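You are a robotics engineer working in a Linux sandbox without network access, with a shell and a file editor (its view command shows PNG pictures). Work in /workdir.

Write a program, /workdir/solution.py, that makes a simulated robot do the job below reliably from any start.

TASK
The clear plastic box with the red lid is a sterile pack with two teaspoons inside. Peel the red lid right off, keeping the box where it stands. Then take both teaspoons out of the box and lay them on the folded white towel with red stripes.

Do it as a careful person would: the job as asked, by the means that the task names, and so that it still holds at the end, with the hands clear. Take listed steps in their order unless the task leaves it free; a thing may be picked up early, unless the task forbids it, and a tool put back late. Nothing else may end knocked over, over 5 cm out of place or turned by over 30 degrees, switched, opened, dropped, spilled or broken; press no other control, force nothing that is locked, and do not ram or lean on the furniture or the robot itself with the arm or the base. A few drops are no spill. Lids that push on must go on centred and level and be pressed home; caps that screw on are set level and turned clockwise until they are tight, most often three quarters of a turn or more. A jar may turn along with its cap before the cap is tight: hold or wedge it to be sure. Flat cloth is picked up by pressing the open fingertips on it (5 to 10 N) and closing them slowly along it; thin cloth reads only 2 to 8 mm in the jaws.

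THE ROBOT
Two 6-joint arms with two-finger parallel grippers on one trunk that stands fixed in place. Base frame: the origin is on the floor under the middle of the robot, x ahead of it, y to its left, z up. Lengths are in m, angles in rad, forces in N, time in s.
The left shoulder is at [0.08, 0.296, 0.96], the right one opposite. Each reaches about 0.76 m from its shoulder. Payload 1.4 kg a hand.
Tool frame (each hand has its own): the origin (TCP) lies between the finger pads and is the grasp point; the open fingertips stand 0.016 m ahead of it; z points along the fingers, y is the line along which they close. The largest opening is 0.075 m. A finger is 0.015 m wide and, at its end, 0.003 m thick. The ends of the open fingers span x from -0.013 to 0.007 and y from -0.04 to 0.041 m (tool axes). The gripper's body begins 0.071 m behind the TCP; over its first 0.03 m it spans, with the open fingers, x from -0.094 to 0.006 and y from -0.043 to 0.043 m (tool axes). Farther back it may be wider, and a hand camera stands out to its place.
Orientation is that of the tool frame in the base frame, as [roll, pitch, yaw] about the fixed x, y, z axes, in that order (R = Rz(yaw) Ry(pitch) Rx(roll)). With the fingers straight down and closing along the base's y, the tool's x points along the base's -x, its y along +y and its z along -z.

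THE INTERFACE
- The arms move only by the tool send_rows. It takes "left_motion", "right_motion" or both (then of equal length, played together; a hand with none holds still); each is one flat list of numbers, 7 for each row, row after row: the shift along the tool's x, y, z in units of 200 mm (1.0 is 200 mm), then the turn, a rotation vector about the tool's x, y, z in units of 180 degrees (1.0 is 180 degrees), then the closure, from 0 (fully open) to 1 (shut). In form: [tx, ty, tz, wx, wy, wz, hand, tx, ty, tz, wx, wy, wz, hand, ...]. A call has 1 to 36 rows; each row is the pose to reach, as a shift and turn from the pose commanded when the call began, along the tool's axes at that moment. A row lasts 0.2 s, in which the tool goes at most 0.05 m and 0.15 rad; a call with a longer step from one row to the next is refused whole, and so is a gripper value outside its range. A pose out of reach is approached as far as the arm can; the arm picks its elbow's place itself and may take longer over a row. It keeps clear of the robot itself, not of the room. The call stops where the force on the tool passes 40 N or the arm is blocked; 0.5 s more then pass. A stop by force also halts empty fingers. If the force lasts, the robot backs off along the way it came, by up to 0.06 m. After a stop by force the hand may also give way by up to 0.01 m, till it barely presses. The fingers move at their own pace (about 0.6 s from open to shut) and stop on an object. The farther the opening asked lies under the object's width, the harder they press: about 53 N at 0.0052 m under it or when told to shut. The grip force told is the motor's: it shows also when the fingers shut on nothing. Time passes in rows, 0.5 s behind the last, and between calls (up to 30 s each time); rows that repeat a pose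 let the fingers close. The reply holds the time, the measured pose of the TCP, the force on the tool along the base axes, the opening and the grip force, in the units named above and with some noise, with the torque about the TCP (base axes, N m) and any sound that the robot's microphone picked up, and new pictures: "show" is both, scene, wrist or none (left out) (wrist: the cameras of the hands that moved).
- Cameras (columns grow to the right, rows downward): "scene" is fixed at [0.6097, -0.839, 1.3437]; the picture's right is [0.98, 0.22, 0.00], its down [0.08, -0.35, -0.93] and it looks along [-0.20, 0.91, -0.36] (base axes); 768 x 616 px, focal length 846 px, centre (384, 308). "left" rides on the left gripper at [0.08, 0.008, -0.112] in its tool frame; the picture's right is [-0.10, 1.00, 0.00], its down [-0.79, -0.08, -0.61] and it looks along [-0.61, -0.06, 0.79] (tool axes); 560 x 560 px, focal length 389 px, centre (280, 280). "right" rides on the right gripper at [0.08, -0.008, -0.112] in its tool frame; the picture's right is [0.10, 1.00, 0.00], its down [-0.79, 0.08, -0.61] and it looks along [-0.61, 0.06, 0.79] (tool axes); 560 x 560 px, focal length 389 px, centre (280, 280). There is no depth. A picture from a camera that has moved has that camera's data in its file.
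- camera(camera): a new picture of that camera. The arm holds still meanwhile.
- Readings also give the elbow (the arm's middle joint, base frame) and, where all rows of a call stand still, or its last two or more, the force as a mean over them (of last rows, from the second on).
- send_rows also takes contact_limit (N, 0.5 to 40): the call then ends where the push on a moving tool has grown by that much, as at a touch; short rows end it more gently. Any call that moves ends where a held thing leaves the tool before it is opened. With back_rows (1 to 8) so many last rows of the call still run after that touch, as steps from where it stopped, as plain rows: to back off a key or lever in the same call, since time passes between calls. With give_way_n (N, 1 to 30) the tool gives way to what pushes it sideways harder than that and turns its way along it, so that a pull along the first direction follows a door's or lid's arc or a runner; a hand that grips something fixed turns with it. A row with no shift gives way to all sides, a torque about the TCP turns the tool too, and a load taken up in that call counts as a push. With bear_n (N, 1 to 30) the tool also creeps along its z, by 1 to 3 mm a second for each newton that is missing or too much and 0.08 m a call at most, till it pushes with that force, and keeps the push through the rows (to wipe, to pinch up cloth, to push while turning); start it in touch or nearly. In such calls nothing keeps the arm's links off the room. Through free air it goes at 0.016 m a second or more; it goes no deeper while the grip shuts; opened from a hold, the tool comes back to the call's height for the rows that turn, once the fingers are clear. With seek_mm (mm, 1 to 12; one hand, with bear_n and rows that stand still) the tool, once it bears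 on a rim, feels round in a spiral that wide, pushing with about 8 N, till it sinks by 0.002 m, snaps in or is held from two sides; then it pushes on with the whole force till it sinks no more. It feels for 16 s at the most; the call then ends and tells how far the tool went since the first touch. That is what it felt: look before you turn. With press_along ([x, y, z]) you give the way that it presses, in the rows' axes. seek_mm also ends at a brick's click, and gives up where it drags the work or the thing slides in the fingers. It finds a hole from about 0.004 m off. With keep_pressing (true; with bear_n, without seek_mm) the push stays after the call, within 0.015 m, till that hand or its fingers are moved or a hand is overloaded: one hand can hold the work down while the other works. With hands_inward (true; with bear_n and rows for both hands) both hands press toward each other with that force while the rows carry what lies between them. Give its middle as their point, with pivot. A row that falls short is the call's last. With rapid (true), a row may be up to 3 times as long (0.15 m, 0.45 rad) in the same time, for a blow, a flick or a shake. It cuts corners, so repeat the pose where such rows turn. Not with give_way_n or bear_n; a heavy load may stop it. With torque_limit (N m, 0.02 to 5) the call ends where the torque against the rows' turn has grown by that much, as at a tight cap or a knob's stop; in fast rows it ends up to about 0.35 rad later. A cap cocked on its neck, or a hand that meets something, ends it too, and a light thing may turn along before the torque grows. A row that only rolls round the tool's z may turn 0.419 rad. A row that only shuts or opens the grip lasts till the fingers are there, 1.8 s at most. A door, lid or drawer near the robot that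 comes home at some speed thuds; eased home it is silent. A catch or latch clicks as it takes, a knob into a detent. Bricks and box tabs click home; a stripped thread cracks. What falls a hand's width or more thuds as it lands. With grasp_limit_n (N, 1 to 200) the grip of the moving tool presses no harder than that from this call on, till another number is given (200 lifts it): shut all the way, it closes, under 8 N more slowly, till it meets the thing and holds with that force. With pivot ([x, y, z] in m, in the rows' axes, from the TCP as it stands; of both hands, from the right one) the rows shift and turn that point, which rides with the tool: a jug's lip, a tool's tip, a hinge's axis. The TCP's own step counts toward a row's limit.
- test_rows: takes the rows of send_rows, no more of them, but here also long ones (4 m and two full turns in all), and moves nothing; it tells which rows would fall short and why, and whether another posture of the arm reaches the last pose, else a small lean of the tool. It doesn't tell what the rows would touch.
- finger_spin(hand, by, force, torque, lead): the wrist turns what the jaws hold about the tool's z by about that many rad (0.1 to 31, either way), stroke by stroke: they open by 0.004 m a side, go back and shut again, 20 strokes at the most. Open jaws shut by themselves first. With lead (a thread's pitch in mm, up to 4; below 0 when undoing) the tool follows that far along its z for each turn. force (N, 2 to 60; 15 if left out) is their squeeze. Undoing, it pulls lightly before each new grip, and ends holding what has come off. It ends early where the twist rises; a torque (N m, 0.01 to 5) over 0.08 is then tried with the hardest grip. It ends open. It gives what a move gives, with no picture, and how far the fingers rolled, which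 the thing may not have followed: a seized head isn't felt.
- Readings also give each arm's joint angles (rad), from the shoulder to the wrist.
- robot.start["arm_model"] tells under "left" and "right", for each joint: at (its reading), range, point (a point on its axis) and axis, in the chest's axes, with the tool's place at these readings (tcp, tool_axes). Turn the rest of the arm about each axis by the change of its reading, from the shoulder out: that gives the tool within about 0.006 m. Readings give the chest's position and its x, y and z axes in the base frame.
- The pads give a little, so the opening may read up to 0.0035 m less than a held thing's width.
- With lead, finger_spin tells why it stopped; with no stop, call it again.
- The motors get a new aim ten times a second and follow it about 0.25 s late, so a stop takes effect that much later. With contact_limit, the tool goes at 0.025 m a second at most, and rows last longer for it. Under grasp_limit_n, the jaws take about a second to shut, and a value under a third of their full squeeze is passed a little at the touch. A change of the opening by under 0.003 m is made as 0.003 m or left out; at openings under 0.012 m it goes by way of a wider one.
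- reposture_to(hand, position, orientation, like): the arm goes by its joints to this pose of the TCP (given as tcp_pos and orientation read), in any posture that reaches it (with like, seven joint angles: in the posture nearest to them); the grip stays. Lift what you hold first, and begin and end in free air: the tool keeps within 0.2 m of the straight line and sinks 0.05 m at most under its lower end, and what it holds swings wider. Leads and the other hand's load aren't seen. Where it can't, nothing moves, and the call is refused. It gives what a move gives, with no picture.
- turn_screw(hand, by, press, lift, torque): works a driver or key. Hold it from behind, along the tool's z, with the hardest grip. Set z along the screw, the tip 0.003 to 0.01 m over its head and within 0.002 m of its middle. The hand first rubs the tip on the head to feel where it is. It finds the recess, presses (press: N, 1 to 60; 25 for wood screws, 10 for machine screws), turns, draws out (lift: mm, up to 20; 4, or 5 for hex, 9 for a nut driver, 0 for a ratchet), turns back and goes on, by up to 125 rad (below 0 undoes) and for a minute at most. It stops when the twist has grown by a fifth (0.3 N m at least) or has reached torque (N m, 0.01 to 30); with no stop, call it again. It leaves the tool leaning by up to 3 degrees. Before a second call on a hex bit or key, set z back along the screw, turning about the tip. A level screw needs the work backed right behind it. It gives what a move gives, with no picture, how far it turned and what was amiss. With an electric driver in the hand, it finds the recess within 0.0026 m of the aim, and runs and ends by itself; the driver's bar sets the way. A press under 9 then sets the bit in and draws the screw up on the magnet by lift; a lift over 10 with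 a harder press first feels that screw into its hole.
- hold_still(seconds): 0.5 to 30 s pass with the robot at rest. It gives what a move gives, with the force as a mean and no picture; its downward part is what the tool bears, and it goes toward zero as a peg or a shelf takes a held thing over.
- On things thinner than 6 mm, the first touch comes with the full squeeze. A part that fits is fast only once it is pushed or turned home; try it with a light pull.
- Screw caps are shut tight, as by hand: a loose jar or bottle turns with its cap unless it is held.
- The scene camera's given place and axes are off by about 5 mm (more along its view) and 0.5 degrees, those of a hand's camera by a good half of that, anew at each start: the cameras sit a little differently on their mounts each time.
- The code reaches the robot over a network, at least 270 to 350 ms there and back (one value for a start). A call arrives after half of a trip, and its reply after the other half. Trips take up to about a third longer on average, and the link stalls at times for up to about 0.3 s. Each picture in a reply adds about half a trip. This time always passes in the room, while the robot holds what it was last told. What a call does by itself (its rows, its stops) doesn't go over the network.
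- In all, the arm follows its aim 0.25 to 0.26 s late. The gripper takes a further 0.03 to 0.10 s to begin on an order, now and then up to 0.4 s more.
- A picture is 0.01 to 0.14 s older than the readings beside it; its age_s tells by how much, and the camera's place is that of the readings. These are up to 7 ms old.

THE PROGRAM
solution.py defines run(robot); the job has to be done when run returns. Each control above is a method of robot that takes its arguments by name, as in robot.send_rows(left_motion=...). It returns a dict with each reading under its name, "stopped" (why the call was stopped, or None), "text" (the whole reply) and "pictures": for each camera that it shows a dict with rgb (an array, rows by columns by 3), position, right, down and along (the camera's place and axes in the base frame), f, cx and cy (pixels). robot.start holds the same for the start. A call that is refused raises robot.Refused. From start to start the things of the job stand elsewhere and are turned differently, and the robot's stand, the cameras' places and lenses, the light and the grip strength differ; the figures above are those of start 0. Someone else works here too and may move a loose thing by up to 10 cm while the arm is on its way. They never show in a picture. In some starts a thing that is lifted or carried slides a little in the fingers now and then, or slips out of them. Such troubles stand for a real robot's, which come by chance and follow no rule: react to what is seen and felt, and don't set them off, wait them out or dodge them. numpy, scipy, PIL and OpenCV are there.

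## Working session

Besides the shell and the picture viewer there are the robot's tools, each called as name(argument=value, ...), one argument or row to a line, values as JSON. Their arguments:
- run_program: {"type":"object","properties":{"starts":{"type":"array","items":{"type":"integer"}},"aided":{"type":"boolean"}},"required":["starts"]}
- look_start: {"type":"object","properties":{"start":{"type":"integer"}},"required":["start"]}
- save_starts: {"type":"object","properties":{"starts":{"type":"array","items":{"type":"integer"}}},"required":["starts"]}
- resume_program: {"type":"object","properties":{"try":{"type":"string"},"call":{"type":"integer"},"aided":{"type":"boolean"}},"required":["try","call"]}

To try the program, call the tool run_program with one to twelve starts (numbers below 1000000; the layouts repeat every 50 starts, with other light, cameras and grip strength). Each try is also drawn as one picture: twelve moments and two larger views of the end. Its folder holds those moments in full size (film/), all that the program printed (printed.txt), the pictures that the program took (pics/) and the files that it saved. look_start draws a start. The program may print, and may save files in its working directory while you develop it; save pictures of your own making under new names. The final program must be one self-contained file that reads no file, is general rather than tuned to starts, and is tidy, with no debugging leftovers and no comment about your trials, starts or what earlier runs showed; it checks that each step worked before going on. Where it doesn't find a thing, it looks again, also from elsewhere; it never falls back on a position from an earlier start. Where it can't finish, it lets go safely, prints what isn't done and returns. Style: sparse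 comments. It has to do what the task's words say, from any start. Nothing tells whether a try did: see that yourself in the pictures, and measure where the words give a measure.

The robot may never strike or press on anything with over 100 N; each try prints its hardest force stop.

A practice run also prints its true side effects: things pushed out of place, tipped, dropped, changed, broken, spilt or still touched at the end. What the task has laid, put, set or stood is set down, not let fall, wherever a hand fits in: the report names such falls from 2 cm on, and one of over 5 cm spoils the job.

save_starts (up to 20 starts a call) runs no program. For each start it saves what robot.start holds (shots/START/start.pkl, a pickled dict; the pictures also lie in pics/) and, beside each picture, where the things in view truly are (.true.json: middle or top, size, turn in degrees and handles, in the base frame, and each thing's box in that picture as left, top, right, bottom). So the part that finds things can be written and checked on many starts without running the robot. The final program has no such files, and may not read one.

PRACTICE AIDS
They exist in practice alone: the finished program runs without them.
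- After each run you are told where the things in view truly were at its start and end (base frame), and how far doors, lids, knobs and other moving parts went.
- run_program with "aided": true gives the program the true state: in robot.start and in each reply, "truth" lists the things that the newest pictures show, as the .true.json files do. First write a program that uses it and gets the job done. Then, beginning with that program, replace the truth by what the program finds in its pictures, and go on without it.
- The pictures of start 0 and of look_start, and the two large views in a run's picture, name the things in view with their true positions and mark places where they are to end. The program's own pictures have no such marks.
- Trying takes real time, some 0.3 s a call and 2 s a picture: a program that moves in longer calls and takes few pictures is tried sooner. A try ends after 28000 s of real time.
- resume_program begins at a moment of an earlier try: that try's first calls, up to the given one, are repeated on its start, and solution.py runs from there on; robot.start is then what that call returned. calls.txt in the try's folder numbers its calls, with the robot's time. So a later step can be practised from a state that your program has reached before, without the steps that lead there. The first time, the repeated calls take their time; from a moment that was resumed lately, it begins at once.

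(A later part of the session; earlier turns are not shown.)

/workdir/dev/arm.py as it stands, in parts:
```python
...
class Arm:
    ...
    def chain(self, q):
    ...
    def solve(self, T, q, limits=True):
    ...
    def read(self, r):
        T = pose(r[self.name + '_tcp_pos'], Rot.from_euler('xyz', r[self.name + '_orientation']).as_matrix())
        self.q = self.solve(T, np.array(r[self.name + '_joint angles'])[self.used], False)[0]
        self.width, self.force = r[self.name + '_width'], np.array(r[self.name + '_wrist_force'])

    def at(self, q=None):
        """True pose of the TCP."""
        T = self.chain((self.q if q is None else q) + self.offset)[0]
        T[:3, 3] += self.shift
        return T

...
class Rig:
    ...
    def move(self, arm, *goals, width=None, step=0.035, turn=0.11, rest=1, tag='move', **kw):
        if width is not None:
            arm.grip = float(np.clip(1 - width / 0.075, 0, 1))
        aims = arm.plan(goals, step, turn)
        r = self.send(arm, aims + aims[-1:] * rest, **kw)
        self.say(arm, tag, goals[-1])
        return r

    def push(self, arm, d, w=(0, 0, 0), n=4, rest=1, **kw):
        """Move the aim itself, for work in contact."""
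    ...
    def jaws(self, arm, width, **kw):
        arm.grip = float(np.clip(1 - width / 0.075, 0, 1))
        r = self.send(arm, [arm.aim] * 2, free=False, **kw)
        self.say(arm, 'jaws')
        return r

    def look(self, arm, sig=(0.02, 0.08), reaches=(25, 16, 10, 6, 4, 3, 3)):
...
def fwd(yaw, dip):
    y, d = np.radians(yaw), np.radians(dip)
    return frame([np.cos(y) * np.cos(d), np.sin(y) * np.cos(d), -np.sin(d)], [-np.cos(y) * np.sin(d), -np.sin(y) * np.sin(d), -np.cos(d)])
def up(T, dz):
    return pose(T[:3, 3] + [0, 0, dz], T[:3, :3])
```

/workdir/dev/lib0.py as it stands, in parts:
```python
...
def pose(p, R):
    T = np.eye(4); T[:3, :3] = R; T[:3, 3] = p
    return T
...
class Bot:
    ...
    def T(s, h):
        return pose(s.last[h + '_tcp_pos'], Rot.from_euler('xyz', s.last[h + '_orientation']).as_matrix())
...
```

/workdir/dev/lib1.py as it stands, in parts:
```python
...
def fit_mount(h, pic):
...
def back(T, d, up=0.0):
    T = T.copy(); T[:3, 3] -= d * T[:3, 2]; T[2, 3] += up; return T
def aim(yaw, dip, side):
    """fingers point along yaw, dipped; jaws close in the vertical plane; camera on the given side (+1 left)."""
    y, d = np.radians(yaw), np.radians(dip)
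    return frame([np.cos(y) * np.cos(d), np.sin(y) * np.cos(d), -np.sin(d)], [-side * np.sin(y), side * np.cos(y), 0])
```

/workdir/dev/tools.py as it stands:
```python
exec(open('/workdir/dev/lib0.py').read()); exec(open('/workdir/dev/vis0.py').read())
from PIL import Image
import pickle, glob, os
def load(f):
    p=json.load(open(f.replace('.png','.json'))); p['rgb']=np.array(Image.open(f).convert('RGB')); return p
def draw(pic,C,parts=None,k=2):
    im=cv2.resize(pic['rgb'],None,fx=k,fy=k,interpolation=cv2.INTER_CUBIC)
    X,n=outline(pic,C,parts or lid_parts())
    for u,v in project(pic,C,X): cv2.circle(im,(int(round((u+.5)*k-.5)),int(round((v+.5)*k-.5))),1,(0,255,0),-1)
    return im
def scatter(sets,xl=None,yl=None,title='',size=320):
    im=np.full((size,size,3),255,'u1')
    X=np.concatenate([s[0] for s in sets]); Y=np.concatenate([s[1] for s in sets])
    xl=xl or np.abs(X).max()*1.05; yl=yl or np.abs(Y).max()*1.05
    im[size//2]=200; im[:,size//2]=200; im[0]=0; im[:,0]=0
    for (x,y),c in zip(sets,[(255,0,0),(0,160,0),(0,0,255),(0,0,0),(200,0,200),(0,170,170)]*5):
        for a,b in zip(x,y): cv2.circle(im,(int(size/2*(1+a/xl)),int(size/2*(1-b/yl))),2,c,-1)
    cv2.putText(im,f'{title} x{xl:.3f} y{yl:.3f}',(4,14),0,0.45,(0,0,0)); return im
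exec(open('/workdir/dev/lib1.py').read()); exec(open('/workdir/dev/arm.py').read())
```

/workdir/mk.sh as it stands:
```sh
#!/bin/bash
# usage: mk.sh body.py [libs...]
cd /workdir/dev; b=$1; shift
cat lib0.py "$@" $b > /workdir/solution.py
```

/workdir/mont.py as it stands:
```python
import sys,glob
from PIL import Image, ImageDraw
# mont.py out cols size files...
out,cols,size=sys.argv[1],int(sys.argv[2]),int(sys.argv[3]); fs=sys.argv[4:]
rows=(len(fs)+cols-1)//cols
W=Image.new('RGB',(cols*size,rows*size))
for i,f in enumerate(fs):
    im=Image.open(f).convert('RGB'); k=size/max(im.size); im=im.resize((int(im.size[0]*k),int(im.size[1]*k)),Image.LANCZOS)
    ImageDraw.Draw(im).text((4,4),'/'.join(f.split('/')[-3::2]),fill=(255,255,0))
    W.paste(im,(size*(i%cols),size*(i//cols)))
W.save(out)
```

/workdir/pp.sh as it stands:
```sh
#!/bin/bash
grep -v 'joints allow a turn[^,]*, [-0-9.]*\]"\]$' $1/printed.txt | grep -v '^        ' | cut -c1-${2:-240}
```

View /workdir/start0/pics/000_scene.png

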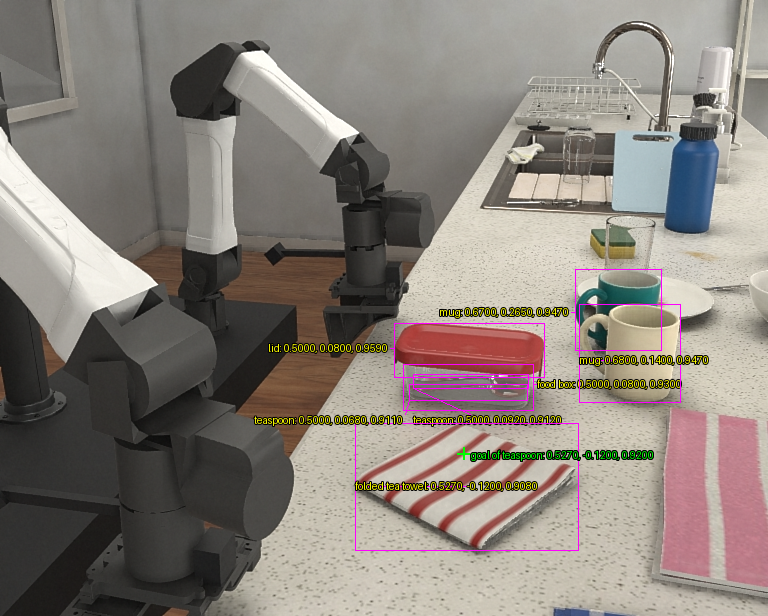

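```bash
cd /workdir && ls runs runs/006_start1 runs/006_start1/pics && cat dev/e3.py && cat shots/0/pics/000_scene.true.json | head -c 3000
```

```text
runs:
003_start0
004_start1
005_start0
005_start1
005_start2
006_start0
006_start1
006_start2

runs/006_start1:
calls.txt
film
film.png
log.pkl
pics
printed.txt
solution.py

runs/006_start1/pics:
000_left.json
000_left.png
000_right.json
000_right.png
000_scene.json
000_scene.png
003_left.json
003_left.png
005_left.json
005_left.png
006_left.json
006_left.png
007_left.json
007_left.png
009_left.json
009_left.png
010_left.json
010_left.png
012_left.json
012_left.png
013_left.json
013_left.png
014_left.json
014_left.png
016_left.json
016_left.png
017_left.json
017_left.png
018_left.json
018_left.png
020_left.json
020_left.png
021_left.json
021_left.png
024_right.json
024_right.png
026_right.json
026_right.png
027_right.json
027_right.png
029_right.json
029_right.png
030_right.json
030_right.png
031_right.json
031_right.png
033_right.json
033_right.png
034_right.json
034_right.png
035_right.json
035_right.png
037_right.json
037_right.png

import pickle
def run(robot):
    b = Dev(robot)
    log = []
    rng = np.random.default_rng(1)
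    for h, p, R in [('left', [0.42, 0.2, 1.08], frame([0.6, -0.1, -0.8], [-1, 0, 0])), ('right', [0.45, -0.1, 1.06], aim(70, 15, 1))]:
        b.shift(h, [0, 0, 0.14])
        C = pose(p, R)
        r = robot.reposture_to(hand=h, position=list(p), orientation=list(Rot.from_matrix(R).as_euler('xyz')))
        print(r['text'])
        keep = lambda r: {k: v for k, v in r.items() if k != 'pictures'}
        log.append((h, C, keep(r)))
        for i in range(40):
            sc = [1, 0.3, 0.1, 0.3][i % 4]
            if i % 4 == 0:
                N = pose(p + rng.uniform(-0.03, 0.03, 3), R @ Rot.from_rotvec(rng.uniform(-0.12, 0.12, 3)).as_matrix())
            else:
                N = pose(C[:3, 3] + sc * rng.uniform(-0.03, 0.03, 3), C[:3, :3] @ Rot.from_rotvec(sc * rng.uniform(-0.12, 0.12, 3)).as_matrix())
            D = np.linalg.inv(C) @ N
            row = np.r_[D[:3, 3] / 0.2, Rot.from_matrix(D[:3, :3]).as_rotvec() / np.pi]
            rows = [list(row * k / 4) + [0] for k in (1, 2, 3, 4, 4, 4, 4)]
            r = robot.send_rows(**{h + '_motion': [float(v) for x in rows for v in x]})
            C = N; log.append((h, C, keep(r)))
        r = robot.hold_still(seconds=2); log.append((h, C, keep(r)))
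        print(r['text'])
    pickle.dump((robot.start['arm_model'], log), open('log.pkl', 'wb'))
{"time_s": 0.0, "things": [{"name": "food box", "centre": [0.5, 0.08, 0.93], "size": [0.162, 0.09, 0.061], "yaw": 0.0, "tilt": 0, "foot_top_z": [0.9, 0.961], "box": [403, 364, 533, 410]}, {"name": "teaspoon", "centre": [0.5, 0.092, 0.912], "size": [0.14, 0.029, 0.014], "yaw": 1.0, "tilt": 23, "foot_top_z": [0.899, 0.924], "handles": [[0.481, 0.092, 0.911]], "box": [413, 374, 528, 388]}, {"name": "folded tea towel", "centre": [0.527, -0.12, 0.908], "size": [0.158, 0.164, 0.017], "yaw": 149.0, "tilt": 0, "foot_top_z": [0.899, 0.917], "box": [355, 423, 578, 550]}, {"name": "teaspoon", "centre": [0.5, 0.068, 0.911], "size": [0.14, 0.029, 0.014], "yaw": 1.0, "tilt": 9, "foot_top_z": [0.902, 0.921], "handles": [[0.481, 0.067, 0.911]], "box": [409, 384, 527, 400]}, {"name": "lid", "centre": [0.5, 0.08, 0.959], "size": [0.17, 0.098, 0.017], "yaw": 0.0, "tilt": 0, "foot_top_z": [0.951, 0.968], "box": [394, 323, 544, 377]}, {"name": "cutlery drawer", "centre": [0.573, 0.356, 0.726], "handles": [[0.377, 0.36, 0.823]], "moves": "slides", "axis": [-1.0, 0.0, 0.0], "now": 0.0, "shut_open": [0.0, 0.42]}, {"name": "mug", "centre": [0.67, 0.265, 0.947], "size": [0.116, 0.078, 0.095], "yaw": -150.0, "tilt": 0, "foot_top_z": [0.9, 0.995], "handles": [[0.624, 0.238, 0.955]], "box": [575, 269, 661, 350]}, {"name": "mug", "centre": [0.68, 0.14, 0.947], "size": [0.116, 0.078, 0.095], "yaw": 160.0, "tilt": 0, "foot_top_z": [0.9, 0.995], "handles": [[0.63, 0.158, 0.955]], "box": [579, 304, 680, 402]}, {"name": "crockery cupboard door", "centre": [0.377, -0.232, 0.475], "handles": [[0.377, -0.012, 0.823]], "moves": "turns", "axis": [0.0, 0.0, 1.0], "pivot": [0.37, -0.514, 0.5], "now": 0.0, "shut_open":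 [0.0, 100.0]}]}
```

```bash
cd /workdir && cat > dev/e5.py <<'EOF'

def run(robot):
    g = Rig(robot); L, R = g.left, g.right
    c = [t for t in robot.start['truth'] if t['name'] == 'lid'][0]['centre']; B = g.B = pose([c[0], c[1], 0.9], np.eye(3))
    for a in (L, R): g.move(a, up(a.at(), 0.13))
    for a, views in [(R, [((-0.12, -0.12, 0.16), fwd(45, 45)), ((-0.07, -0.12, 0.12), aim(75, 25, 1)), ((-0.05, -0.10, 0.09), aim(80, 15, 1))]),
                     (L, [((-0.13, 0.03, 0.15), fwd(-15, 55)), ((-0.11, 0, 0.12), fwd(0, 40)), ((-0.12, 0, 0.12), fwd(0, 25))])]:
        best = 0
        for i, (p, Rm) in enumerate(views):
            g.move(a, B @ pose(p, Rm), show='wrist', width=0.075)
            pic = g.last['pictures'][a.name]
            M, sc, e = fit_mount(a.name, pic); print('mount', M[:3, 3], sc, e)
            if sc > best: best = sc; a.mount = M
            g.look(a)
        if a is R: g.move(R, B @ pose((-0.03, -0.16, 0.13), aim(80, 15, 1)))
    g.move(L, B @ pose((-0.125, 0, 0.04), fwd(0, 10)), show='both')
    g.move(L, B @ pose((-0.115, 0, 0.014), fwd(0, 8)), show='both', step=0.01)
    for x in (-0.095, -0.08, -0.07, -0.062):
        g.move(L, B @ pose((x, 0, 0.014), fwd(0, 8)), show='both', step=0.005)
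    g.jaws(L, 0.0, show='both', grasp_limit_n=25)
EOF
./mk.sh e5.py vis0.py lib1.py arm.py
```

```text
(no output)
```

run_program(
  starts=[0],
  aided=true,
)

```text
start 0: the program ran to its end; ended at 36 s after 16 calls; force stops 0; side effects: food box is still touched; food box/cap is still touched; picture: runs/007_start0/film.png
truly, at the start (base frame, m): food box middle [0.5, 0.08, 0.93], turned 0.0 degrees; teaspoon middle [0.5, 0.092, 0.912], turned 1.0 degrees; folded tea towel middle [0.527, -0.12, 0.908], turned 149.0 degrees; teaspoon middle [0.5, 0.068, 0.911], turned 1.0 degrees; lid middle [0.5, 0.08, 0.959], turned 0.0 degrees; cutlery drawer middle [0.573, 0.356, 0.726], slid to 0.0 (shut 0.0, open 0.42); mug middle [0.67, 0.265, 0.947], turned -150.0 degrees; mug middle [0.68, 0.14, 0.947], turned 160.0 degrees; crockery cupboard door middle [0.377, -0.232, 0.475], turned to 0.0 degrees (shut 0.0, open 100.0)
truly, at the end (base frame, m): food box middle [0.512, 0.084, 0.93], turned 8.0 degrees; teaspoon middle [0.51, 0.096, 0.911], turned 9.0 degrees; folded tea towel middle [0.527, -0.12, 0.908], turned 149.0 degrees; teaspoon middle [0.514, 0.072, 0.911], turned 10.0 degrees; lid middle [0.512, 0.084, 0.96], turned 8.0 degrees; mug middle [0.68, 0.14, 0.947], turned 160.0 degrees; mug middle [0.67, 0.265, 0.947], turned -150.0 degrees; dish cloth middle [0.785, -0.085, 0.906], its own corners [[0.692, -0.228, 0.903], [0.698, -0.228, 0.909], [0.73, 0.072, 0.909], [0.727, 0.071, 0.903]], 52% lying open
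truly, parts that move: cutlery drawer slides from 0 (shut) to 420 (open) mm: 0 at the start, 0 to 0 on the way, 0 at the end; crockery cupboard door turns from 0 (shut) to 100 (open) degrees: 0 at the start, 0 to 0 on the way, 0 at the end
0.5  3. ] w=0.0751 g=0.2 
mount [ 0.0749 -0.0046 -0.1087] 0.80426025 0.946908516709442
    look q=0.84 m=0.09 change=[ 1.4 -2.  -0.2] [0.1 0.1 0. ] offset=[-0.1  0.9 -0.3  2.2  1.4  0.4] [5.7 2.6 2.1]
[14.7] move right p=[ -27.3 -160.3  127.1] err=[ 2.7 -0.3 -2.9] lead=[-2.  -1.1  8. ] F=[-0.9  0.7 -4. ] w=0.0751 g=0.0 
[17.2] move left p=[-131.2   30.   151.5] err=[-1.2  0.   1.5] lead=[ 0.4  0.5 -0.7] F=[1.5 0.  0. ] w=0.0751 g=0.1 
mount [ 0.0751  0.0105 -0.1106] 0.85263926 1.291611915731096
    look q=0.96 m=0.09 change=[-7.1 -8.6  6.4] [-3.9 -2.3  2.8] offset=[ 0.8 -1.2  0.2 -2.2  0.6  4.1] [-9.2  0.8 -3.9]
[19.2] move left p=[-110.6    0.1  117.4] err=[-0.6  0.1 -2.6] lead=[ 0.3 -0.8 -3. ] F=[ 2.3 -1.4  0.4] w=0.0751 g=0.1 
mount [ 0.0725  0.0124 -0.102 ] 0.5493824 5.513855089175621
    look q=0.85 m=0.11 change=[-0.3  0.9 -2.2] [ 0.1 -0.1  0.3] offset=[ 0.8 -1.2  0.5 -2.5  0.9  4.3] [-9.6  1.1 -4.8]
[21.2] move left p=[-120.6    0.1  120. ] err=[-0.6  0.1 -0. ] lead=[-1.1  1.   0.8] F=[ 3.  -2.4  0.9] w=0.0751 g=0.1 
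mount [ 0.0721  0.0115 -0.0992] 0.6037164 3.1895261926230773
    look q=0.84 m=0.16 change=[-0.6 -0.6  1. ] [ 0.6 -0.   0.4] offset=[ 1.  -1.1  0.3 -1.9  1.5  4.3] [-9.8 -0.8 -4. ]
[23.2] move left p=[-124.7    0.4   39.7] err=[ 0.3  0.4 -0.3] lead=[-2.5  1.5 -4.9] F=[0.7 0.1 4.3] w=0.0751 g=0.0 
[25.2] move left p=[-113.7    0.8   13. ] err=[ 1.3  0.8 -1. ] lead=[-2.3  1.8 -4.6] F=[-1.7 -1.3  2. ] w=0.0751 g=0.1 
[27.4] move left p=[-93.1  -1.1  16.9] err=[ 1.9 -1.1  2.9] lead=[ 0.8 -0.5 -2.5] F=[-2.3  1.   1.7] w=0.0751 g=0.1 
[29.4] move left p=[-77.7  -0.9  15.3] err=[ 2.3 -0.9  1.3] lead=[ 0.1 -0.1 -2.1] F=[-1.9  1.1  1.9] w=0.0751 g=0.0 
[31.2] move left p=[-68.8  -1.9  14.4] err=[ 1.2 -1.9  0.4] lead=[ 0.9  1.1 -2.5] F=[-1.9 -0.3 -0.3] w=0.0751 g=0.1 
      T: food box [0.5, 0.08, 0.93] y0 t0; teaspoon [0.5, 0.093, 0.911] y1 t20; teaspoon [0.5, 0.068, 0.911] y1 t12; lid [0.5, 0.08, 0.959] y0 t0
[33.0] move left p=[-61.6  -2.6  13.9] err=[ 0.4 -2.6 -0.1] lead=[ 1.8  1.9 -1.5] F=[-2.7  0.3  1.5] w=0.0751 g=0.0 
      T: food box [0.505, 0.081, 0.93] y1 t0; teaspoon [0.505, 0.094, 0.911] y2 t20; teaspoon [0.505, 0.069, 0.911] y2 t12; lid [0.505, 0.081, 0.959] y1 t0
[35.2] jaws left p=[-60.2  -3.   14.3] lead=[ 0.4  2.3 -1.9] F=[-1.1  0.8 -0.7] w=0.0653 g=25.2 
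     ['heard: pop']
      T: food box [0.512, 0.084, 0.93] y8 t0; teaspoon [0.51, 0.096, 0.911] y9 t18; teaspoon [0.514, 0.072, 0.911] y10 t21; lid [0.512, 0.084, 0.96] y8 t1
```

```bash
cd /workdir && ls runs/007_start0/pics | grep png | tr '\n' ' '; cd runs/007_start0/pics; python3 /workdir/mont.py /workdir/pics/m.png 4 400 $(ls 0{11,12,13,14,15,16}_left.png 2>/dev/null) ; python3 - <<'EOF'
from PIL import Image
import glob
fs=sorted(glob.glob('0*_scene.png'))[-4:]
ims=[Image.open(f).crop((250,250,600,480)).resize((700,460),Image.LANCZOS) for f in fs]
W=Image.new('RGB',(1400,920))
for i,im in enumerate(ims): W.paste(im,(700*(i%2),460*(i//2)))
W.save('/workdir/pics/m2.png')
EOF
```

```text
000_left.png 000_right.png 000_scene.png 003_right.png 005_right.png 006_right.png 009_left.png 010_left.png 012_left.png 013_left.png 013_scene.png 014_left.png 014_scene.png 015_left.png 015_scene.png 016_left.png 016_scene.png 017_left.png 017_scene.png 018_left.png 018_scene.png 019_left.png 019_scene.png 
```

View /workdir/pics/m2.png

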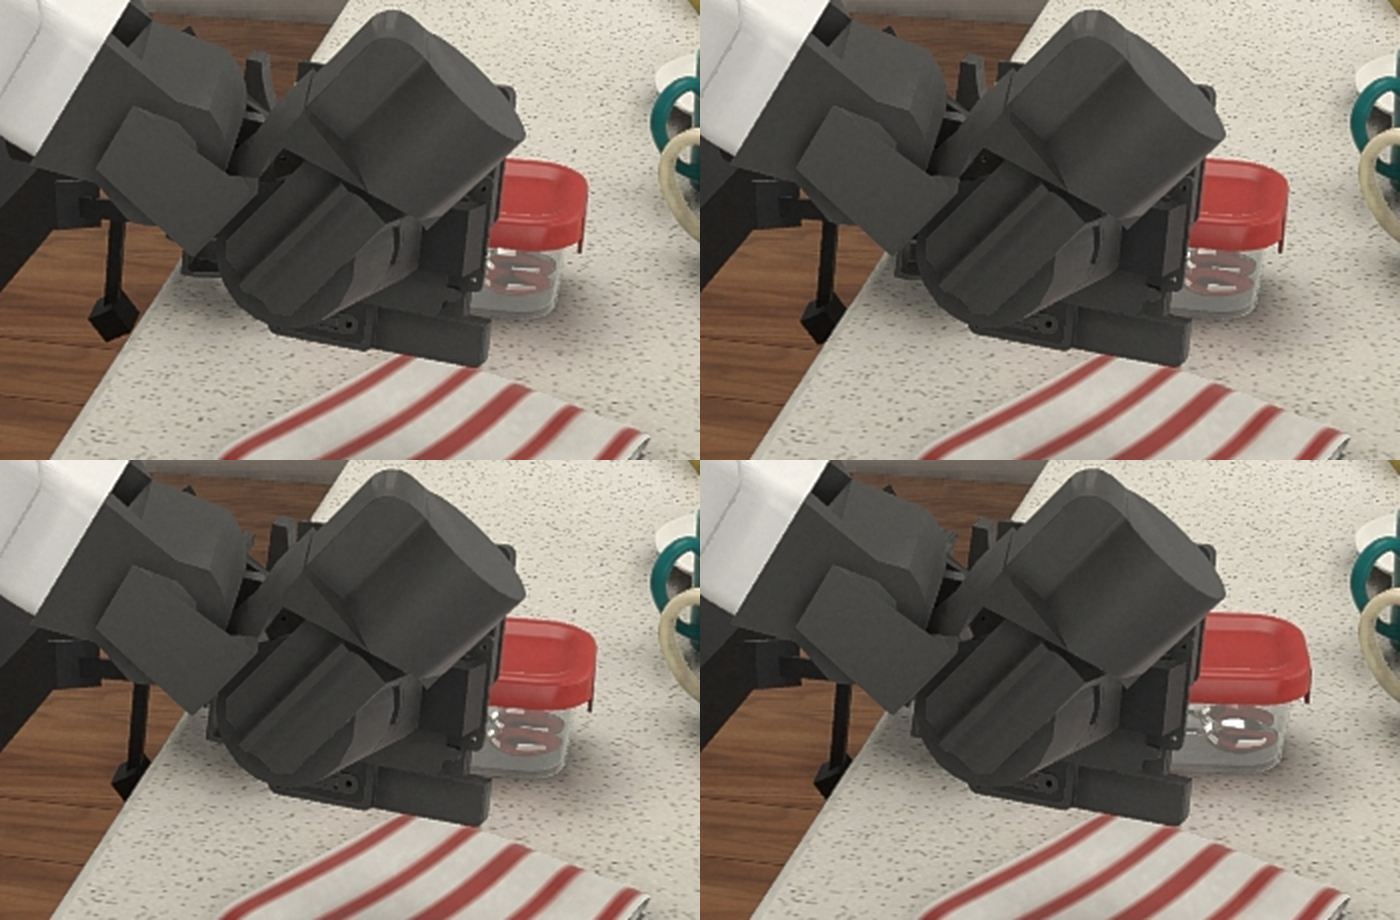

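View /workdir/pics/m.png

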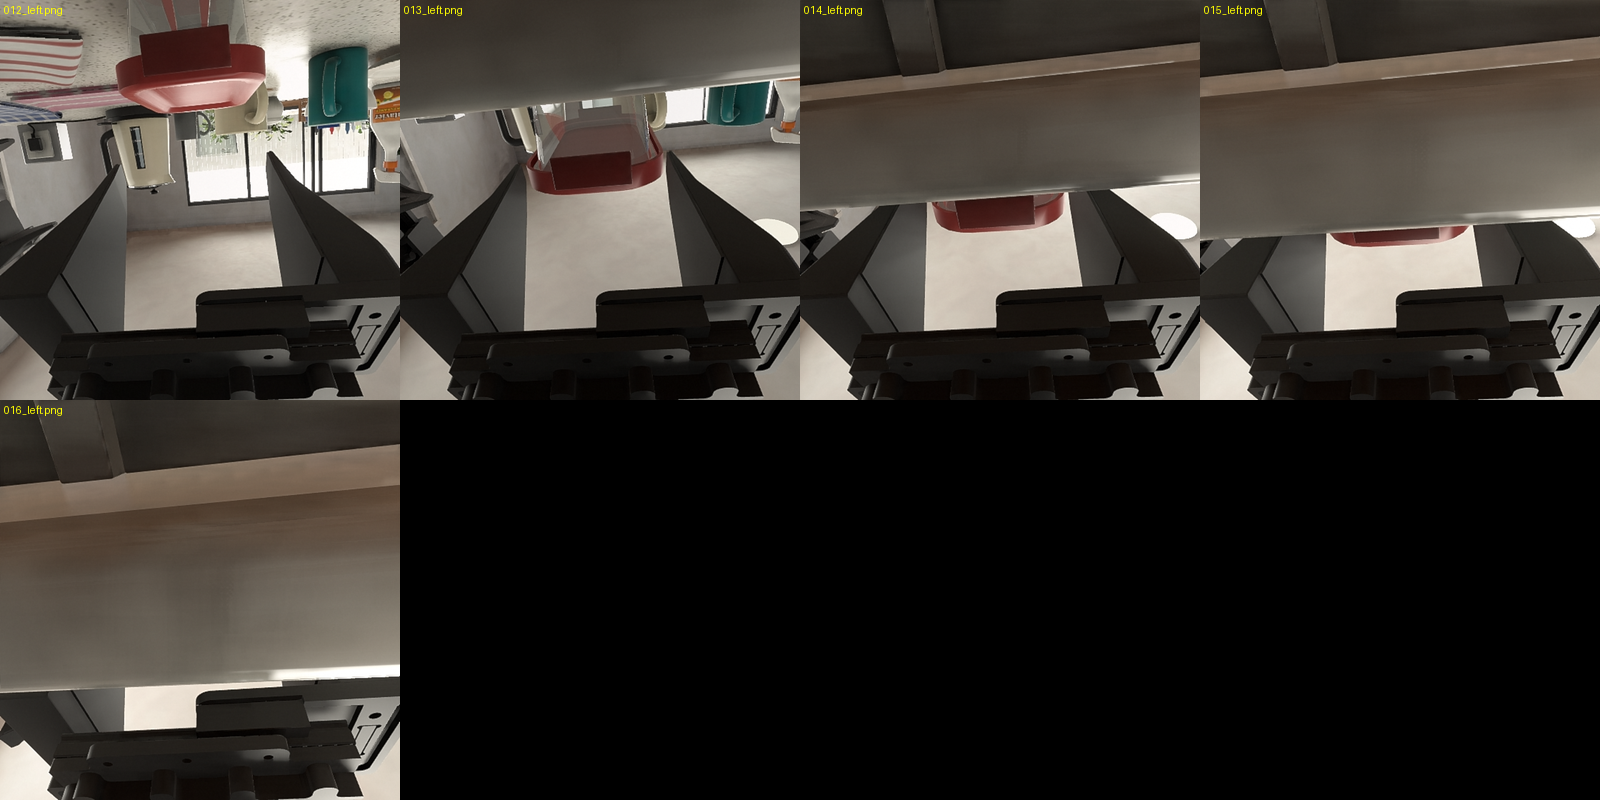

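```bash
cd /workdir && ls runs/007_start0/film; cat runs/007_start0/calls.txt | tail -5
```

```text
00_0s.png
01_7s.png
02_13s.png
03_19s.png
04_23s.png
05_25s.png
06_27s.png
07_29s.png
08_31s.png
09_33s.png
10_35s.png
11_36s.png
12 27.4 s send_rows
13 29.4 s send_rows
14 31.2 s send_rows
15 33.0 s send_rows
16 35.2 s send_rows
```

View /workdir/runs/007_start0/film.png

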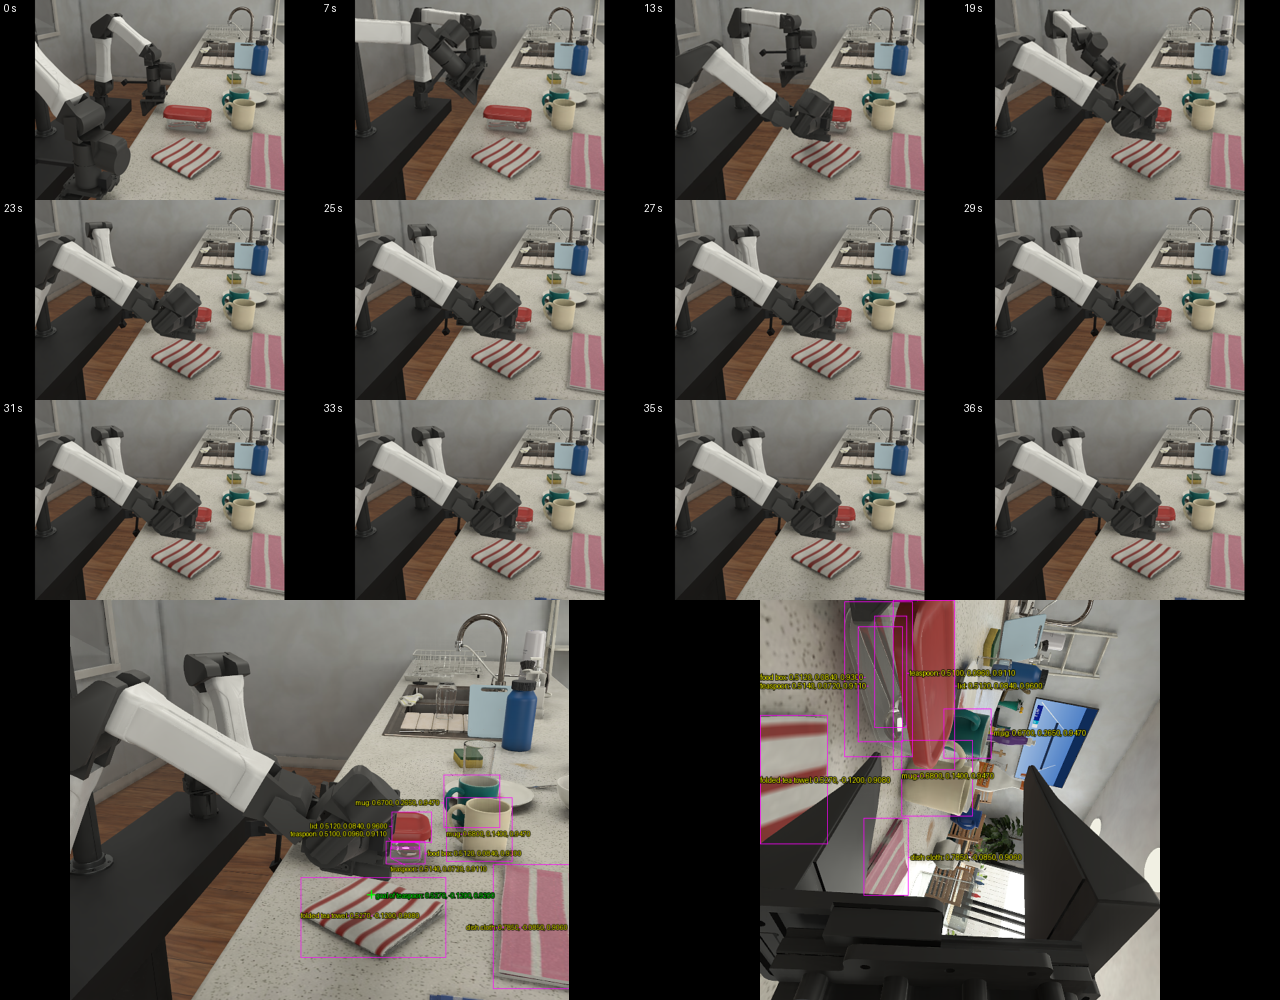

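```bash
cd /workdir && cat > dev/e5.py <<'EOF'

def run(robot):
    g = Rig(robot); L, R = g.left, g.right
    c = [t for t in robot.start['truth'] if t['name'] == 'lid'][0]['centre']; B = g.B = pose([c[0], c[1], 0.9], np.eye(3))
    for a in (L, R): g.move(a, up(a.at(), 0.13))
    for a, views in [(R, [((-0.12, -0.12, 0.16), fwd(45, 45)), ((-0.07, -0.12, 0.12), aim(75, 25, 1)), ((-0.05, -0.10, 0.09), aim(80, 15, 1))]),
                     (L, [((-0.13, 0.03, 0.15), fwd(-15, 55)), ((-0.11, 0, 0.12), fwd(0, 40)), ((-0.12, 0, 0.12), fwd(0, 25))])]:
        best = 0
        for i, (p, Rm) in enumerate(views):
            g.move(a, B @ pose(p, Rm), show='wrist', width=0.075)
            pic = g.last['pictures'][a.name]
            M, sc, e = fit_mount(a.name, pic); print('mount', M[:3, 3], sc, e)
            if sc > best: best = sc; a.mount = M
            g.look(a)
        if a is R: g.move(R, B @ pose((-0.075, -0.12, 0.075), aim(90, 15, 1)), width=0.03)
    g.move(L, B @ pose((-0.125, 0, 0.04), fwd(0, 10)))
    g.move(L, B @ pose((-0.11, 0, 0.016), fwd(0, 5)), step=0.01)
    robot.camera(camera='right')
    for k in range(7):
        g.push(L, (0, 0, -0.003), n=2)
    robot.camera(camera='right')
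    g.move(L, up(L.at(), 0.003), step=0.001)
    z = L.at()[2, 3] - 0.9
    for x in (-0.09, -0.075, -0.067):
        g.move(L, B @ pose((x, 0, z), fwd(0, 5)), step=0.005)
        robot.camera(camera='right')
    g.jaws(L, 0.0, grasp_limit_n=25)
    robot.camera(camera='right')
    g.move(R, B @ pose((-0.04, -0.09, 0.07), aim(80, 15, 1)), width=0.045, show='wrist')
    g.look(R, sig=(0.004, 0.02), reaches=(8, 5, 3, 3))
    Rm = aim(80, 15, 1); G = pose(np.array([-0.035, -0.0425, 0.058]) - 0.016 * Rm[:, 2], Rm)
    g.move(R, B @ back(G, 0.015), B @ G, step=0.006, show='wrist')
    g.jaws(R, 0.0, show='wrist')
    for k in range(8):
        g.push(R, (0, 0, 0.005), w=(-0.03, 0, 0), n=2, show='wrist')
EOF
./mk.sh e5.py vis0.py lib1.py arm.py
```

```text
(no output)
```

run_program(
  starts=[0],
  aided=true,
)

```text
start 0: the program ran to its end; ended at 69 s after 40 calls; force stops 0; side effects: none; picture: runs/008_start0/film.png
truly, at the start (base frame, m): food box middle [0.5, 0.08, 0.93], turned 0.0 degrees; teaspoon middle [0.5, 0.092, 0.912], turned 1.0 degrees; folded tea towel middle [0.527, -0.12, 0.908], turned 149.0 degrees; teaspoon middle [0.5, 0.068, 0.911], turned 1.0 degrees; lid middle [0.5, 0.08, 0.959], turned 0.0 degrees; cutlery drawer middle [0.573, 0.356, 0.726], slid to 0.0 (shut 0.0, open 0.42); mug middle [0.67, 0.265, 0.947], turned -150.0 degrees; mug middle [0.68, 0.14, 0.947], turned 160.0 degrees; crockery cupboard door middle [0.377, -0.232, 0.475], turned to 0.0 degrees (shut 0.0, open 100.0)
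truly, at the end (base frame, m): food box middle [0.526, 0.084, 0.93], turned 6.0 degrees; teaspoon middle [0.524, 0.096, 0.911], turned 7.0 degrees; folded tea towel middle [0.527, -0.12, 0.908], turned 149.0 degrees; teaspoon middle [0.527, 0.071, 0.911], turned 7.0 degrees; lid middle [0.526, 0.084, 0.959], turned 6.0 degrees; mug middle [0.68, 0.14, 0.947], turned 160.0 degrees; mug middle [0.67, 0.265, 0.947], turned -150.0 degrees; dish cloth middle [0.785, -0.085, 0.906], its own corners [[0.692, -0.228, 0.903], [0.698, -0.228, 0.909], [0.73, 0.072, 0.909], [0.727, 0.071, 0.903]], 52% lying open
truly, parts that move: cutlery drawer slides from 0 (shut) to 420 (open) mm: 0 at the start, 0 to 0 on the way, 0 at the end; crockery cupboard door turns from 0 (shut) to 100 (open) degrees: 0 at the start, 0 to 0 on the way, 0 at the end
 3.9] lead=[-2.1  3.7 -7.7] F=[-0.9  0.2  3.2] w=0.0751 g=0.1 
[34.1] push left p=[-108.3   -1.5    4.1] lead=[ -2.5   4.  -10.9] F=[-0.9 -0.1  4.3] w=0.0751 g=0.0 
[35.6] push left p=[-107.5   -1.3    4.2] lead=[ -3.3   3.8 -13.9] F=[-0.6  0.7  5. ] w=0.0751 g=0.0 
[38.0] move left p=[-107.6   -2.1    9.1] err=[-0.1 -0.8  1.9] lead=[-0.1  0.8  0.8] F=[ 0.3 -0.2  0.3] w=0.0751 g=0.0 
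[39.8] move left p=[-89.1  -1.2  10.2] err=[ 0.9 -1.2  1.2] lead=[ 1.8 -0.3  4.1] F=[-1.1  0.4 -3.8] w=0.0751 g=0.2 
[42.0] move left p=[-74.   -0.4   9.4] err=[ 1.  -0.4  0.3] lead=[ 1.1 -0.3 -2.6] F=[-1.1  1.2  0.9] w=0.0751 g=0.1 
[44.0] move left p=[-66.7  -2.7  10. ] err=[ 0.3 -2.7  1. ] lead=[ 1.8  1.9 -2.9] F=[-3.8  1.9  1.6] w=0.0751 g=0.1 
      T: food box [0.501, 0.08, 0.93] y0 t0; teaspoon [0.5, 0.093, 0.911] y1 t21; teaspoon [0.501, 0.068, 0.911] y1 t11; lid [0.501, 0.08, 0.959] y0 t0
[49.2] jaws left p=[-65.4  -1.7   7. ] lead=[0.5 0.9 0.1] F=[-1.2  1.1 -0.1] w=0.0 g=0.0 
      T: food box [0.525, 0.082, 0.93] y7 t0; teaspoon [0.523, 0.094, 0.911] y8 t19; teaspoon [0.526, 0.069, 0.911] y9 t18; lid [0.525, 0.082, 0.959] y7 t0
[51.2] move right p=[-39.  -89.6  70.7] err=[1.  0.4 0.7] lead=[-2.4  0.8 -6.9] F=[-0.3 -0.6  2.4] w=0.0446 g=0.1 
    look q=0.57 m=0.27 change=[-13.5   8.8  -1.1] [ 0.7  0.7 -4.5] offset=[ 0.6 -0.1  2.5 -4.1  5.5  6.4] [-13.5   6.4  -1.1]
[53.8] move right p=[-37.4 -57.1  64.2] err=[0.2 0.6 2.1] lead=[ 1.9  1.9 -3.1] F=[-3.6 -1.9  0.6] w=0.0446 g=0.0 
[55.4] jaws right p=[-35.8 -55.8  69.1] lead=[ 0.2  0.6 -7.9] F=[-2.7 -0.9  1.7] w=0.0 g=41.4 
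      T: food box [0.526, 0.084, 0.93] y6 t0; teaspoon [0.524, 0.096, 0.911] y7 t20; teaspoon [0.527, 0.071, 0.911] y7 t18; lid [0.526, 0.084, 0.959] y6 t0
[57.1] push right p=[-35.7 -57.1  65.2] lead=[0.2 1.9 1. ] F=[-4.4  0.7 -3.1] w=0.0 g=40.3 
[58.8] push right p=[-35.3 -57.4  63.7] lead=[-0.3  2.2  7.5] F=[-0.5 -0.6 -2.3] w=0.0 g=40.9 
[60.4] push right p=[-34.  -57.7  70.1] lead=[-1.6  2.4  6.1] F=[-0.5  0.6 -1.4] w=0.0 g=40.7 
[62.0] push right p=[-34.8 -57.2  72.9] lead=[-0.7  2.   8.3] F=[-2.7 -0.8 -0.8] w=0.0 g=40.9 
[63.7] push right p=[-34.4 -57.3  80.2] lead=[-1.2  2.1  6. ] F=[-2.  -0.3 -2.2] w=0.0 g=40.7 
[65.3] push right p=[-34.6 -57.8  82.7] lead=[-1.   2.6  8.5] F=[-0.2  0.4 -1.8] w=0.0 g=40.8 
[67.0] push right p=[-34.3 -56.4  88.6] lead=[-1.3  1.2  7.6] F=[-0.4 -1.1 -1.9] w=0.0 g=41.1 
[68.6] push right p=[-34.7 -56.8  95.5] lead=[-0.9  1.6  5.7] F=[-1.7 -0.5 -1.2] w=0.0 g=41.2
```

```bash
cd /workdir && ./pp.sh runs/008_start0 200 | sed -n 18,36p; cd runs/008_start0/pics; ls *_right.png | tr '\n' ' '; python3 - <<'EOF'
from PIL import Image
import glob
fs=sorted(glob.glob('0*_right.png'))[4:10]
print(fs)
ims=[Image.open(f).rotate(90).crop((0,200,400,520)).resize((600,480),Image.LANCZOS) for f in fs]
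W=Image.new('RGB',(1800,960))
for i,im in enumerate(ims): W.paste(im,(600*(i%3),480*(i//3)))
W.save('/workdir/pics/m2.png')
EOF
```

```text
mount [ 0.0725  0.0124 -0.102 ] 0.5509485 5.518259687023658
    look q=0.83 m=0.11 change=[-0.5  1.  -2. ] [ 0.1 -0.1  0.3] offset=[ 0.8 -1.2  0.5 -2.5  0.9  4.3] [-9.8  1.2 -4.8]
[21.0] move left p=[-119.9   -0.2  120.3] err=[ 0.1 -0.2  0.3] lead=[-1.6  0.9  0.7] F=[ 3.  -2.3  0.8] w=0.0751 g=0.1 
mount [ 0.0721  0.0115 -0.0992] 0.6060174 3.2175221093476694
    look q=0.83 m=0.11 change=[-0.1 -0.6  0.9] [ 0.5 -0.   0.2] offset=[ 0.9 -1.1  0.3 -2.1  1.4  4.2] [-9.8 -0.3 -4.2]
[23.0] move left p=[-123.7    0.6   40.2] err=[1.3 0.6 0.2] lead=[-3.4  2.5 -6.7] F=[ 0.6 -0.3  2.3] w=0.0751 g=0.0 
[24.7] move left p=[-108.5   -0.4   16.7] err=[ 1.5 -0.4  0.7] lead=[-2.3  2.9 -5.5] F=[-0.5 -1.4  2. ] w=0.0751 g=0.2 
[26.7] push left p=[-108.6   -0.1   12.8] lead=[-2.2  2.5 -4.6] F=[-0.8 -0.8  2.2] w=0.0751 g=0.0 
[28.2] push left p=[-109.2   -0.    10.3] lead=[-1.5  2.5 -5.1] F=[ 0.9 -0.2  1. ] w=0.0751 g=0.1 
[29.7] push left p=[-109.    -0.2    6.7] lead=[-1.8  2.6 -4.4] F=[-0.2  0.1  2.9] w=0.0751 g=0.0 
[31.2] push left p=[-109.2   -0.9    4.2] lead=[-1.6  3.3 -4.9] F=[-1.  -0.6  2.7] w=0.0751 g=0.0 
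[32.6] push left p=[-108.7   -1.2    3.9] lead=[-2.1  3.7 -7.7] F=[-0.9  0.2  3.2] w=0.0751 g=0.1 
[34.1] push left p=[-108.3   -1.5    4.1] lead=[ -2.5   4.  -10.9] F=[-0.9 -0.1  4.3] w=0.0751 g=0.0 
[35.6] push left p=[-107.5   -1.3    4.2] lead=[ -3.3   3.8 -13.9] F=[-0.6  0.7  5. ] w=0.0751 g=0.0 
[38.0] move left p=[-107.6   -2.1    9.1] err=[-0.1 -0.8  1.9] lead=[-0.1  0.8  0.8] F=[ 0.3 -0.2  0.3] w=0.0751 g=0.0 
[39.8] move left p=[-89.1  -1.2  10.2] err=[ 0.9 -1.2  1.2] lead=[ 1.8 -0.3  4.1] F=[-1.1  0.4 -3.8] w=0.0751 g=0.2 
[42.0] move left p=[-74.   -0.4   9.4] err=[ 1.  -0.4  0.3] lead=[ 1.1 -0.3 -2.6] F=[-1.1  1.2  0.9] w=0.0751 g=0.1 
[44.0] move left p=[-66.7  -2.7  10. ] err=[ 0.3 -2.7  1. ] lead=[ 1.8  1.9 -2.9] F=[-3.8  1.9  1.6] w=0.0751 g=0.1 
      T: food box [0.501, 0.08, 0.93] y0 t0; teaspoon [0.5, 0.093, 0.911] y1 t21; teaspoon [0.501, 0.068, 0.911] y1 t11; lid [0.501, 0.08, 0.959] y0 t0
000_right.png 003_right.png 005_right.png 006_right.png 016_right.png 026_right.png 029_right.png 032_right.png 034_right.png 037_right.png 038_right.png 039_right.png 040_right.png 042_right.png 043_right.png 044_right.png 046_right.png 047_right.png 048_right.png 049_right.png 051_right.png ['016_right.png', '026_right.png', '029_right.png', '032_right.png', '034_right.png', '037_right.png']
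```

View /workdir/pics/m2.png

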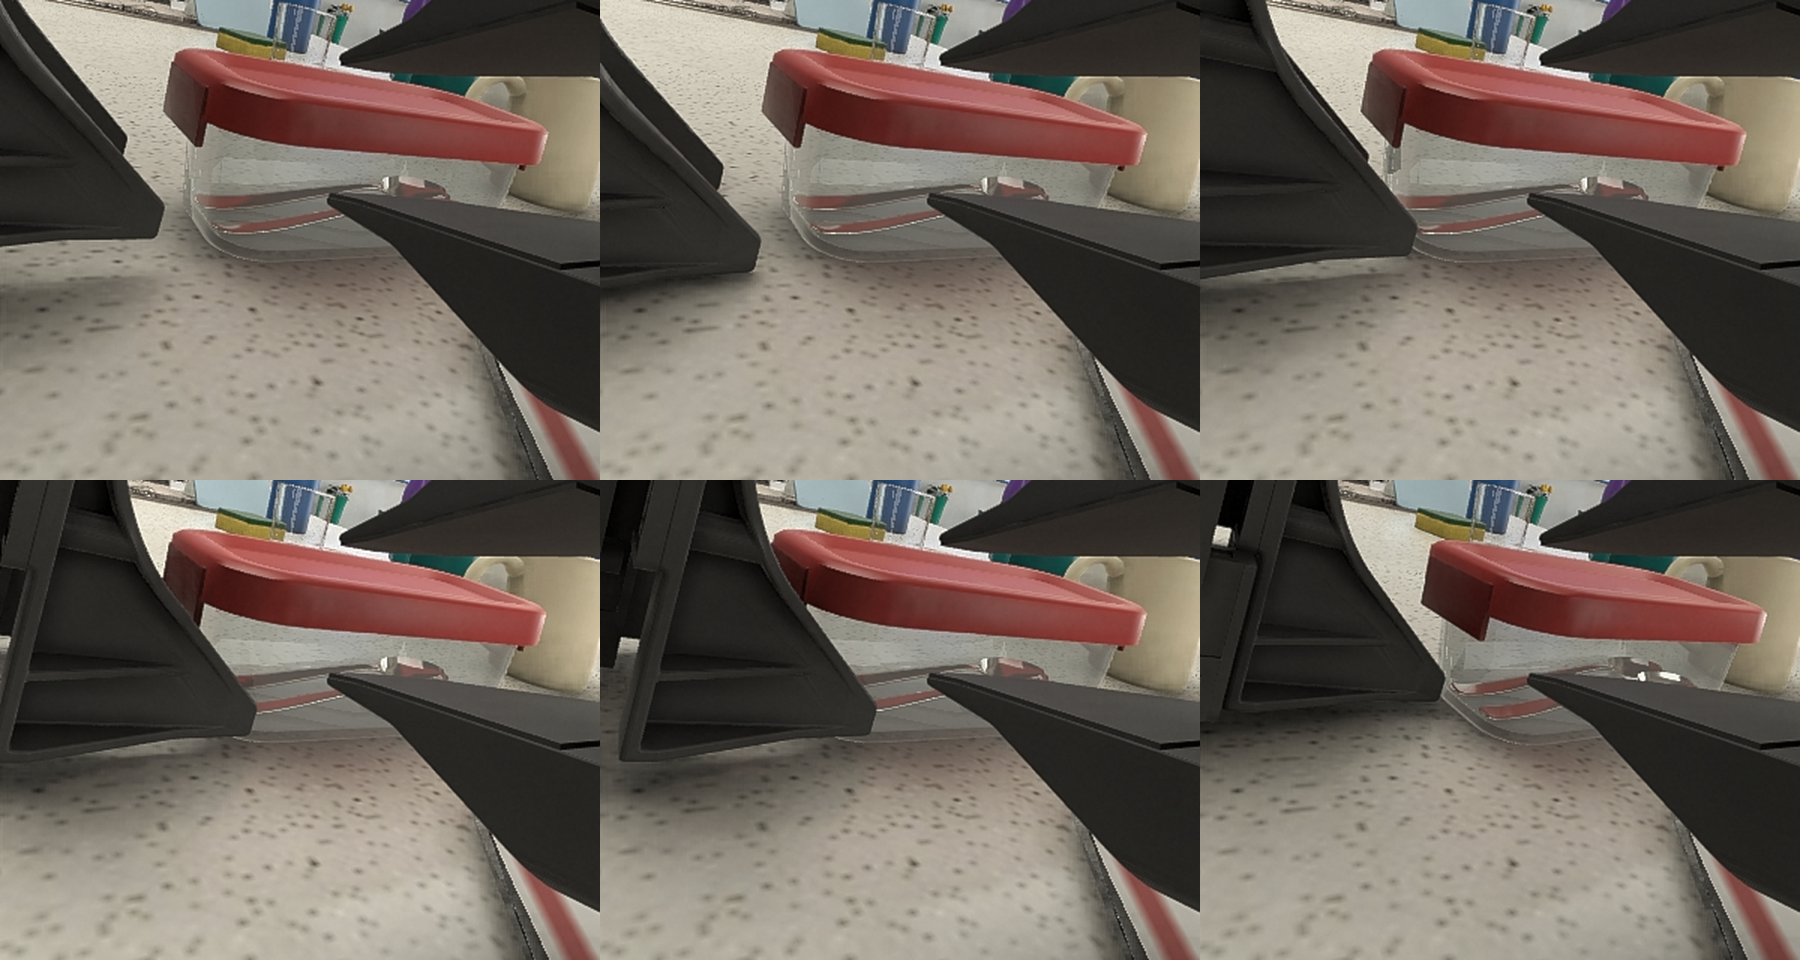

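```bash
cd /workdir && ls runs/005_start1; cat > dev/kp.py <<'EOF'
exec(open('/workdir/dev/tools.py').read())
for st in (0,1,2):
    f=f'/workdir/runs/005_start{st}/log.pkl'
    if not os.path.exists(f): continue
    model,log=pickle.load(open(f,'rb'))
    for h in ('left','right'):
        rows=[(C,r) for hh,C,r in log if hh==h]
        s=dict(rows[0][1]); s['arm_model']=model
        a=Arm(h,s); E=[];Tq=[]
        for C,r in rows[1:]:
            a.read(r); qa=a.solve(C,a.q,False)[0]
            J=a.chain(a.q)[1]
            tau=J.T@np.r_[r[h+'_wrist_force'],r[h+'_moment']]
            E.append(qa-a.q); Tq.append(tau)
        E=np.array(E);Tq=np.array(Tq)
        print(st,h,[ (round(np.polyfit(E[:,j],Tq[:,j],1)[0],1), round(np.corrcoef(E[:,j],Tq[:,j])[0,1],2)) for j in range(6)], Tq.std(0))
print(a.lo,a.hi)
EOF
python3 dev/kp.py
```

```text
calls.txt
film
film.png
log.pkl
pics
printed.txt
solution.py
0 left [(np.float64(-37.0), np.float64(-0.6)), (np.float64(46.7), np.float64(0.64)), (np.float64(-116.3), np.float64(-0.9)), (np.float64(69.4), np.float64(0.76)), (np.float64(5.3), np.float64(0.31)), (np.float64(-10.1), np.float64(-0.62))] [0.2458 0.6109 1.259  0.8189 0.1057 0.0753]
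0 right [(np.float64(-16.9), np.float64(-0.06)), (np.float64(-19.9), np.float64(-0.52)), (np.float64(-63.8), np.float64(-0.82)), (np.float64(10.5), np.float64(0.31)), (np.float64(26.7), np.float64(0.45)), (np.float64(4.1), np.float64(0.38))] [0.8612 0.4313 0.7967 0.375  0.4253 0.072 ]
1 left [(np.float64(-42.9), np.float64(-0.57)), (np.float64(33.7), np.float64(0.63)), (np.float64(-116.6), np.float64(-0.89)), (np.float64(74.9), np.float64(0.76)), (np.float64(4.5), np.float64(0.22)), (np.float64(-10.5), np.float64(-0.68))] [0.2804 0.4425 1.0775 0.7511 0.1267 0.0775]
1 right [(np.float64(-43.2), np.float64(-0.23)), (np.float64(-26.5), np.float64(-0.68)), (np.float64(-58.2), np.float64(-0.78)), (np.float64(6.7), np.float64(0.25)), (np.float64(13.3), np.float64(0.27)), (np.float64(1.3), np.float64(0.16))] [0.7438 0.3986 0.6885 0.3331 0.3734 0.0668]
2 left [(np.float64(-38.5), np.float64(-0.57)), (np.float64(43.9), np.float64(0.67)), (np.float64(-106.4), np.float64(-0.85)), (np.float64(81.2), np.float64(0.74)), (np.float64(3.2), np.float64(0.2)), (np.float64(-7.9), np.float64(-0.66))] [0.2563 0.5072 1.1672 0.8021 0.1045 0.0684]
2 right [(np.float64(-21.8), np.float64(-0.1)), (np.float64(-25.2), np.float64(-0.66)), (np.float64(-65.9), np.float64(-0.88)), (np.float64(10.4), np.float64(0.3)), (np.float64(14.5), np.float64(0.27)), (np.float64(1.6), np.float64(0.18))] [0.7898 0.4349 0.754  0.3687 0.412  0.0622]
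[-2.5831 -1.5359  0.25   -1.5359  0.0349 -2.0595] [3.0194 2.0595 3.0543 1.5359 3.1067 2.0595]
```

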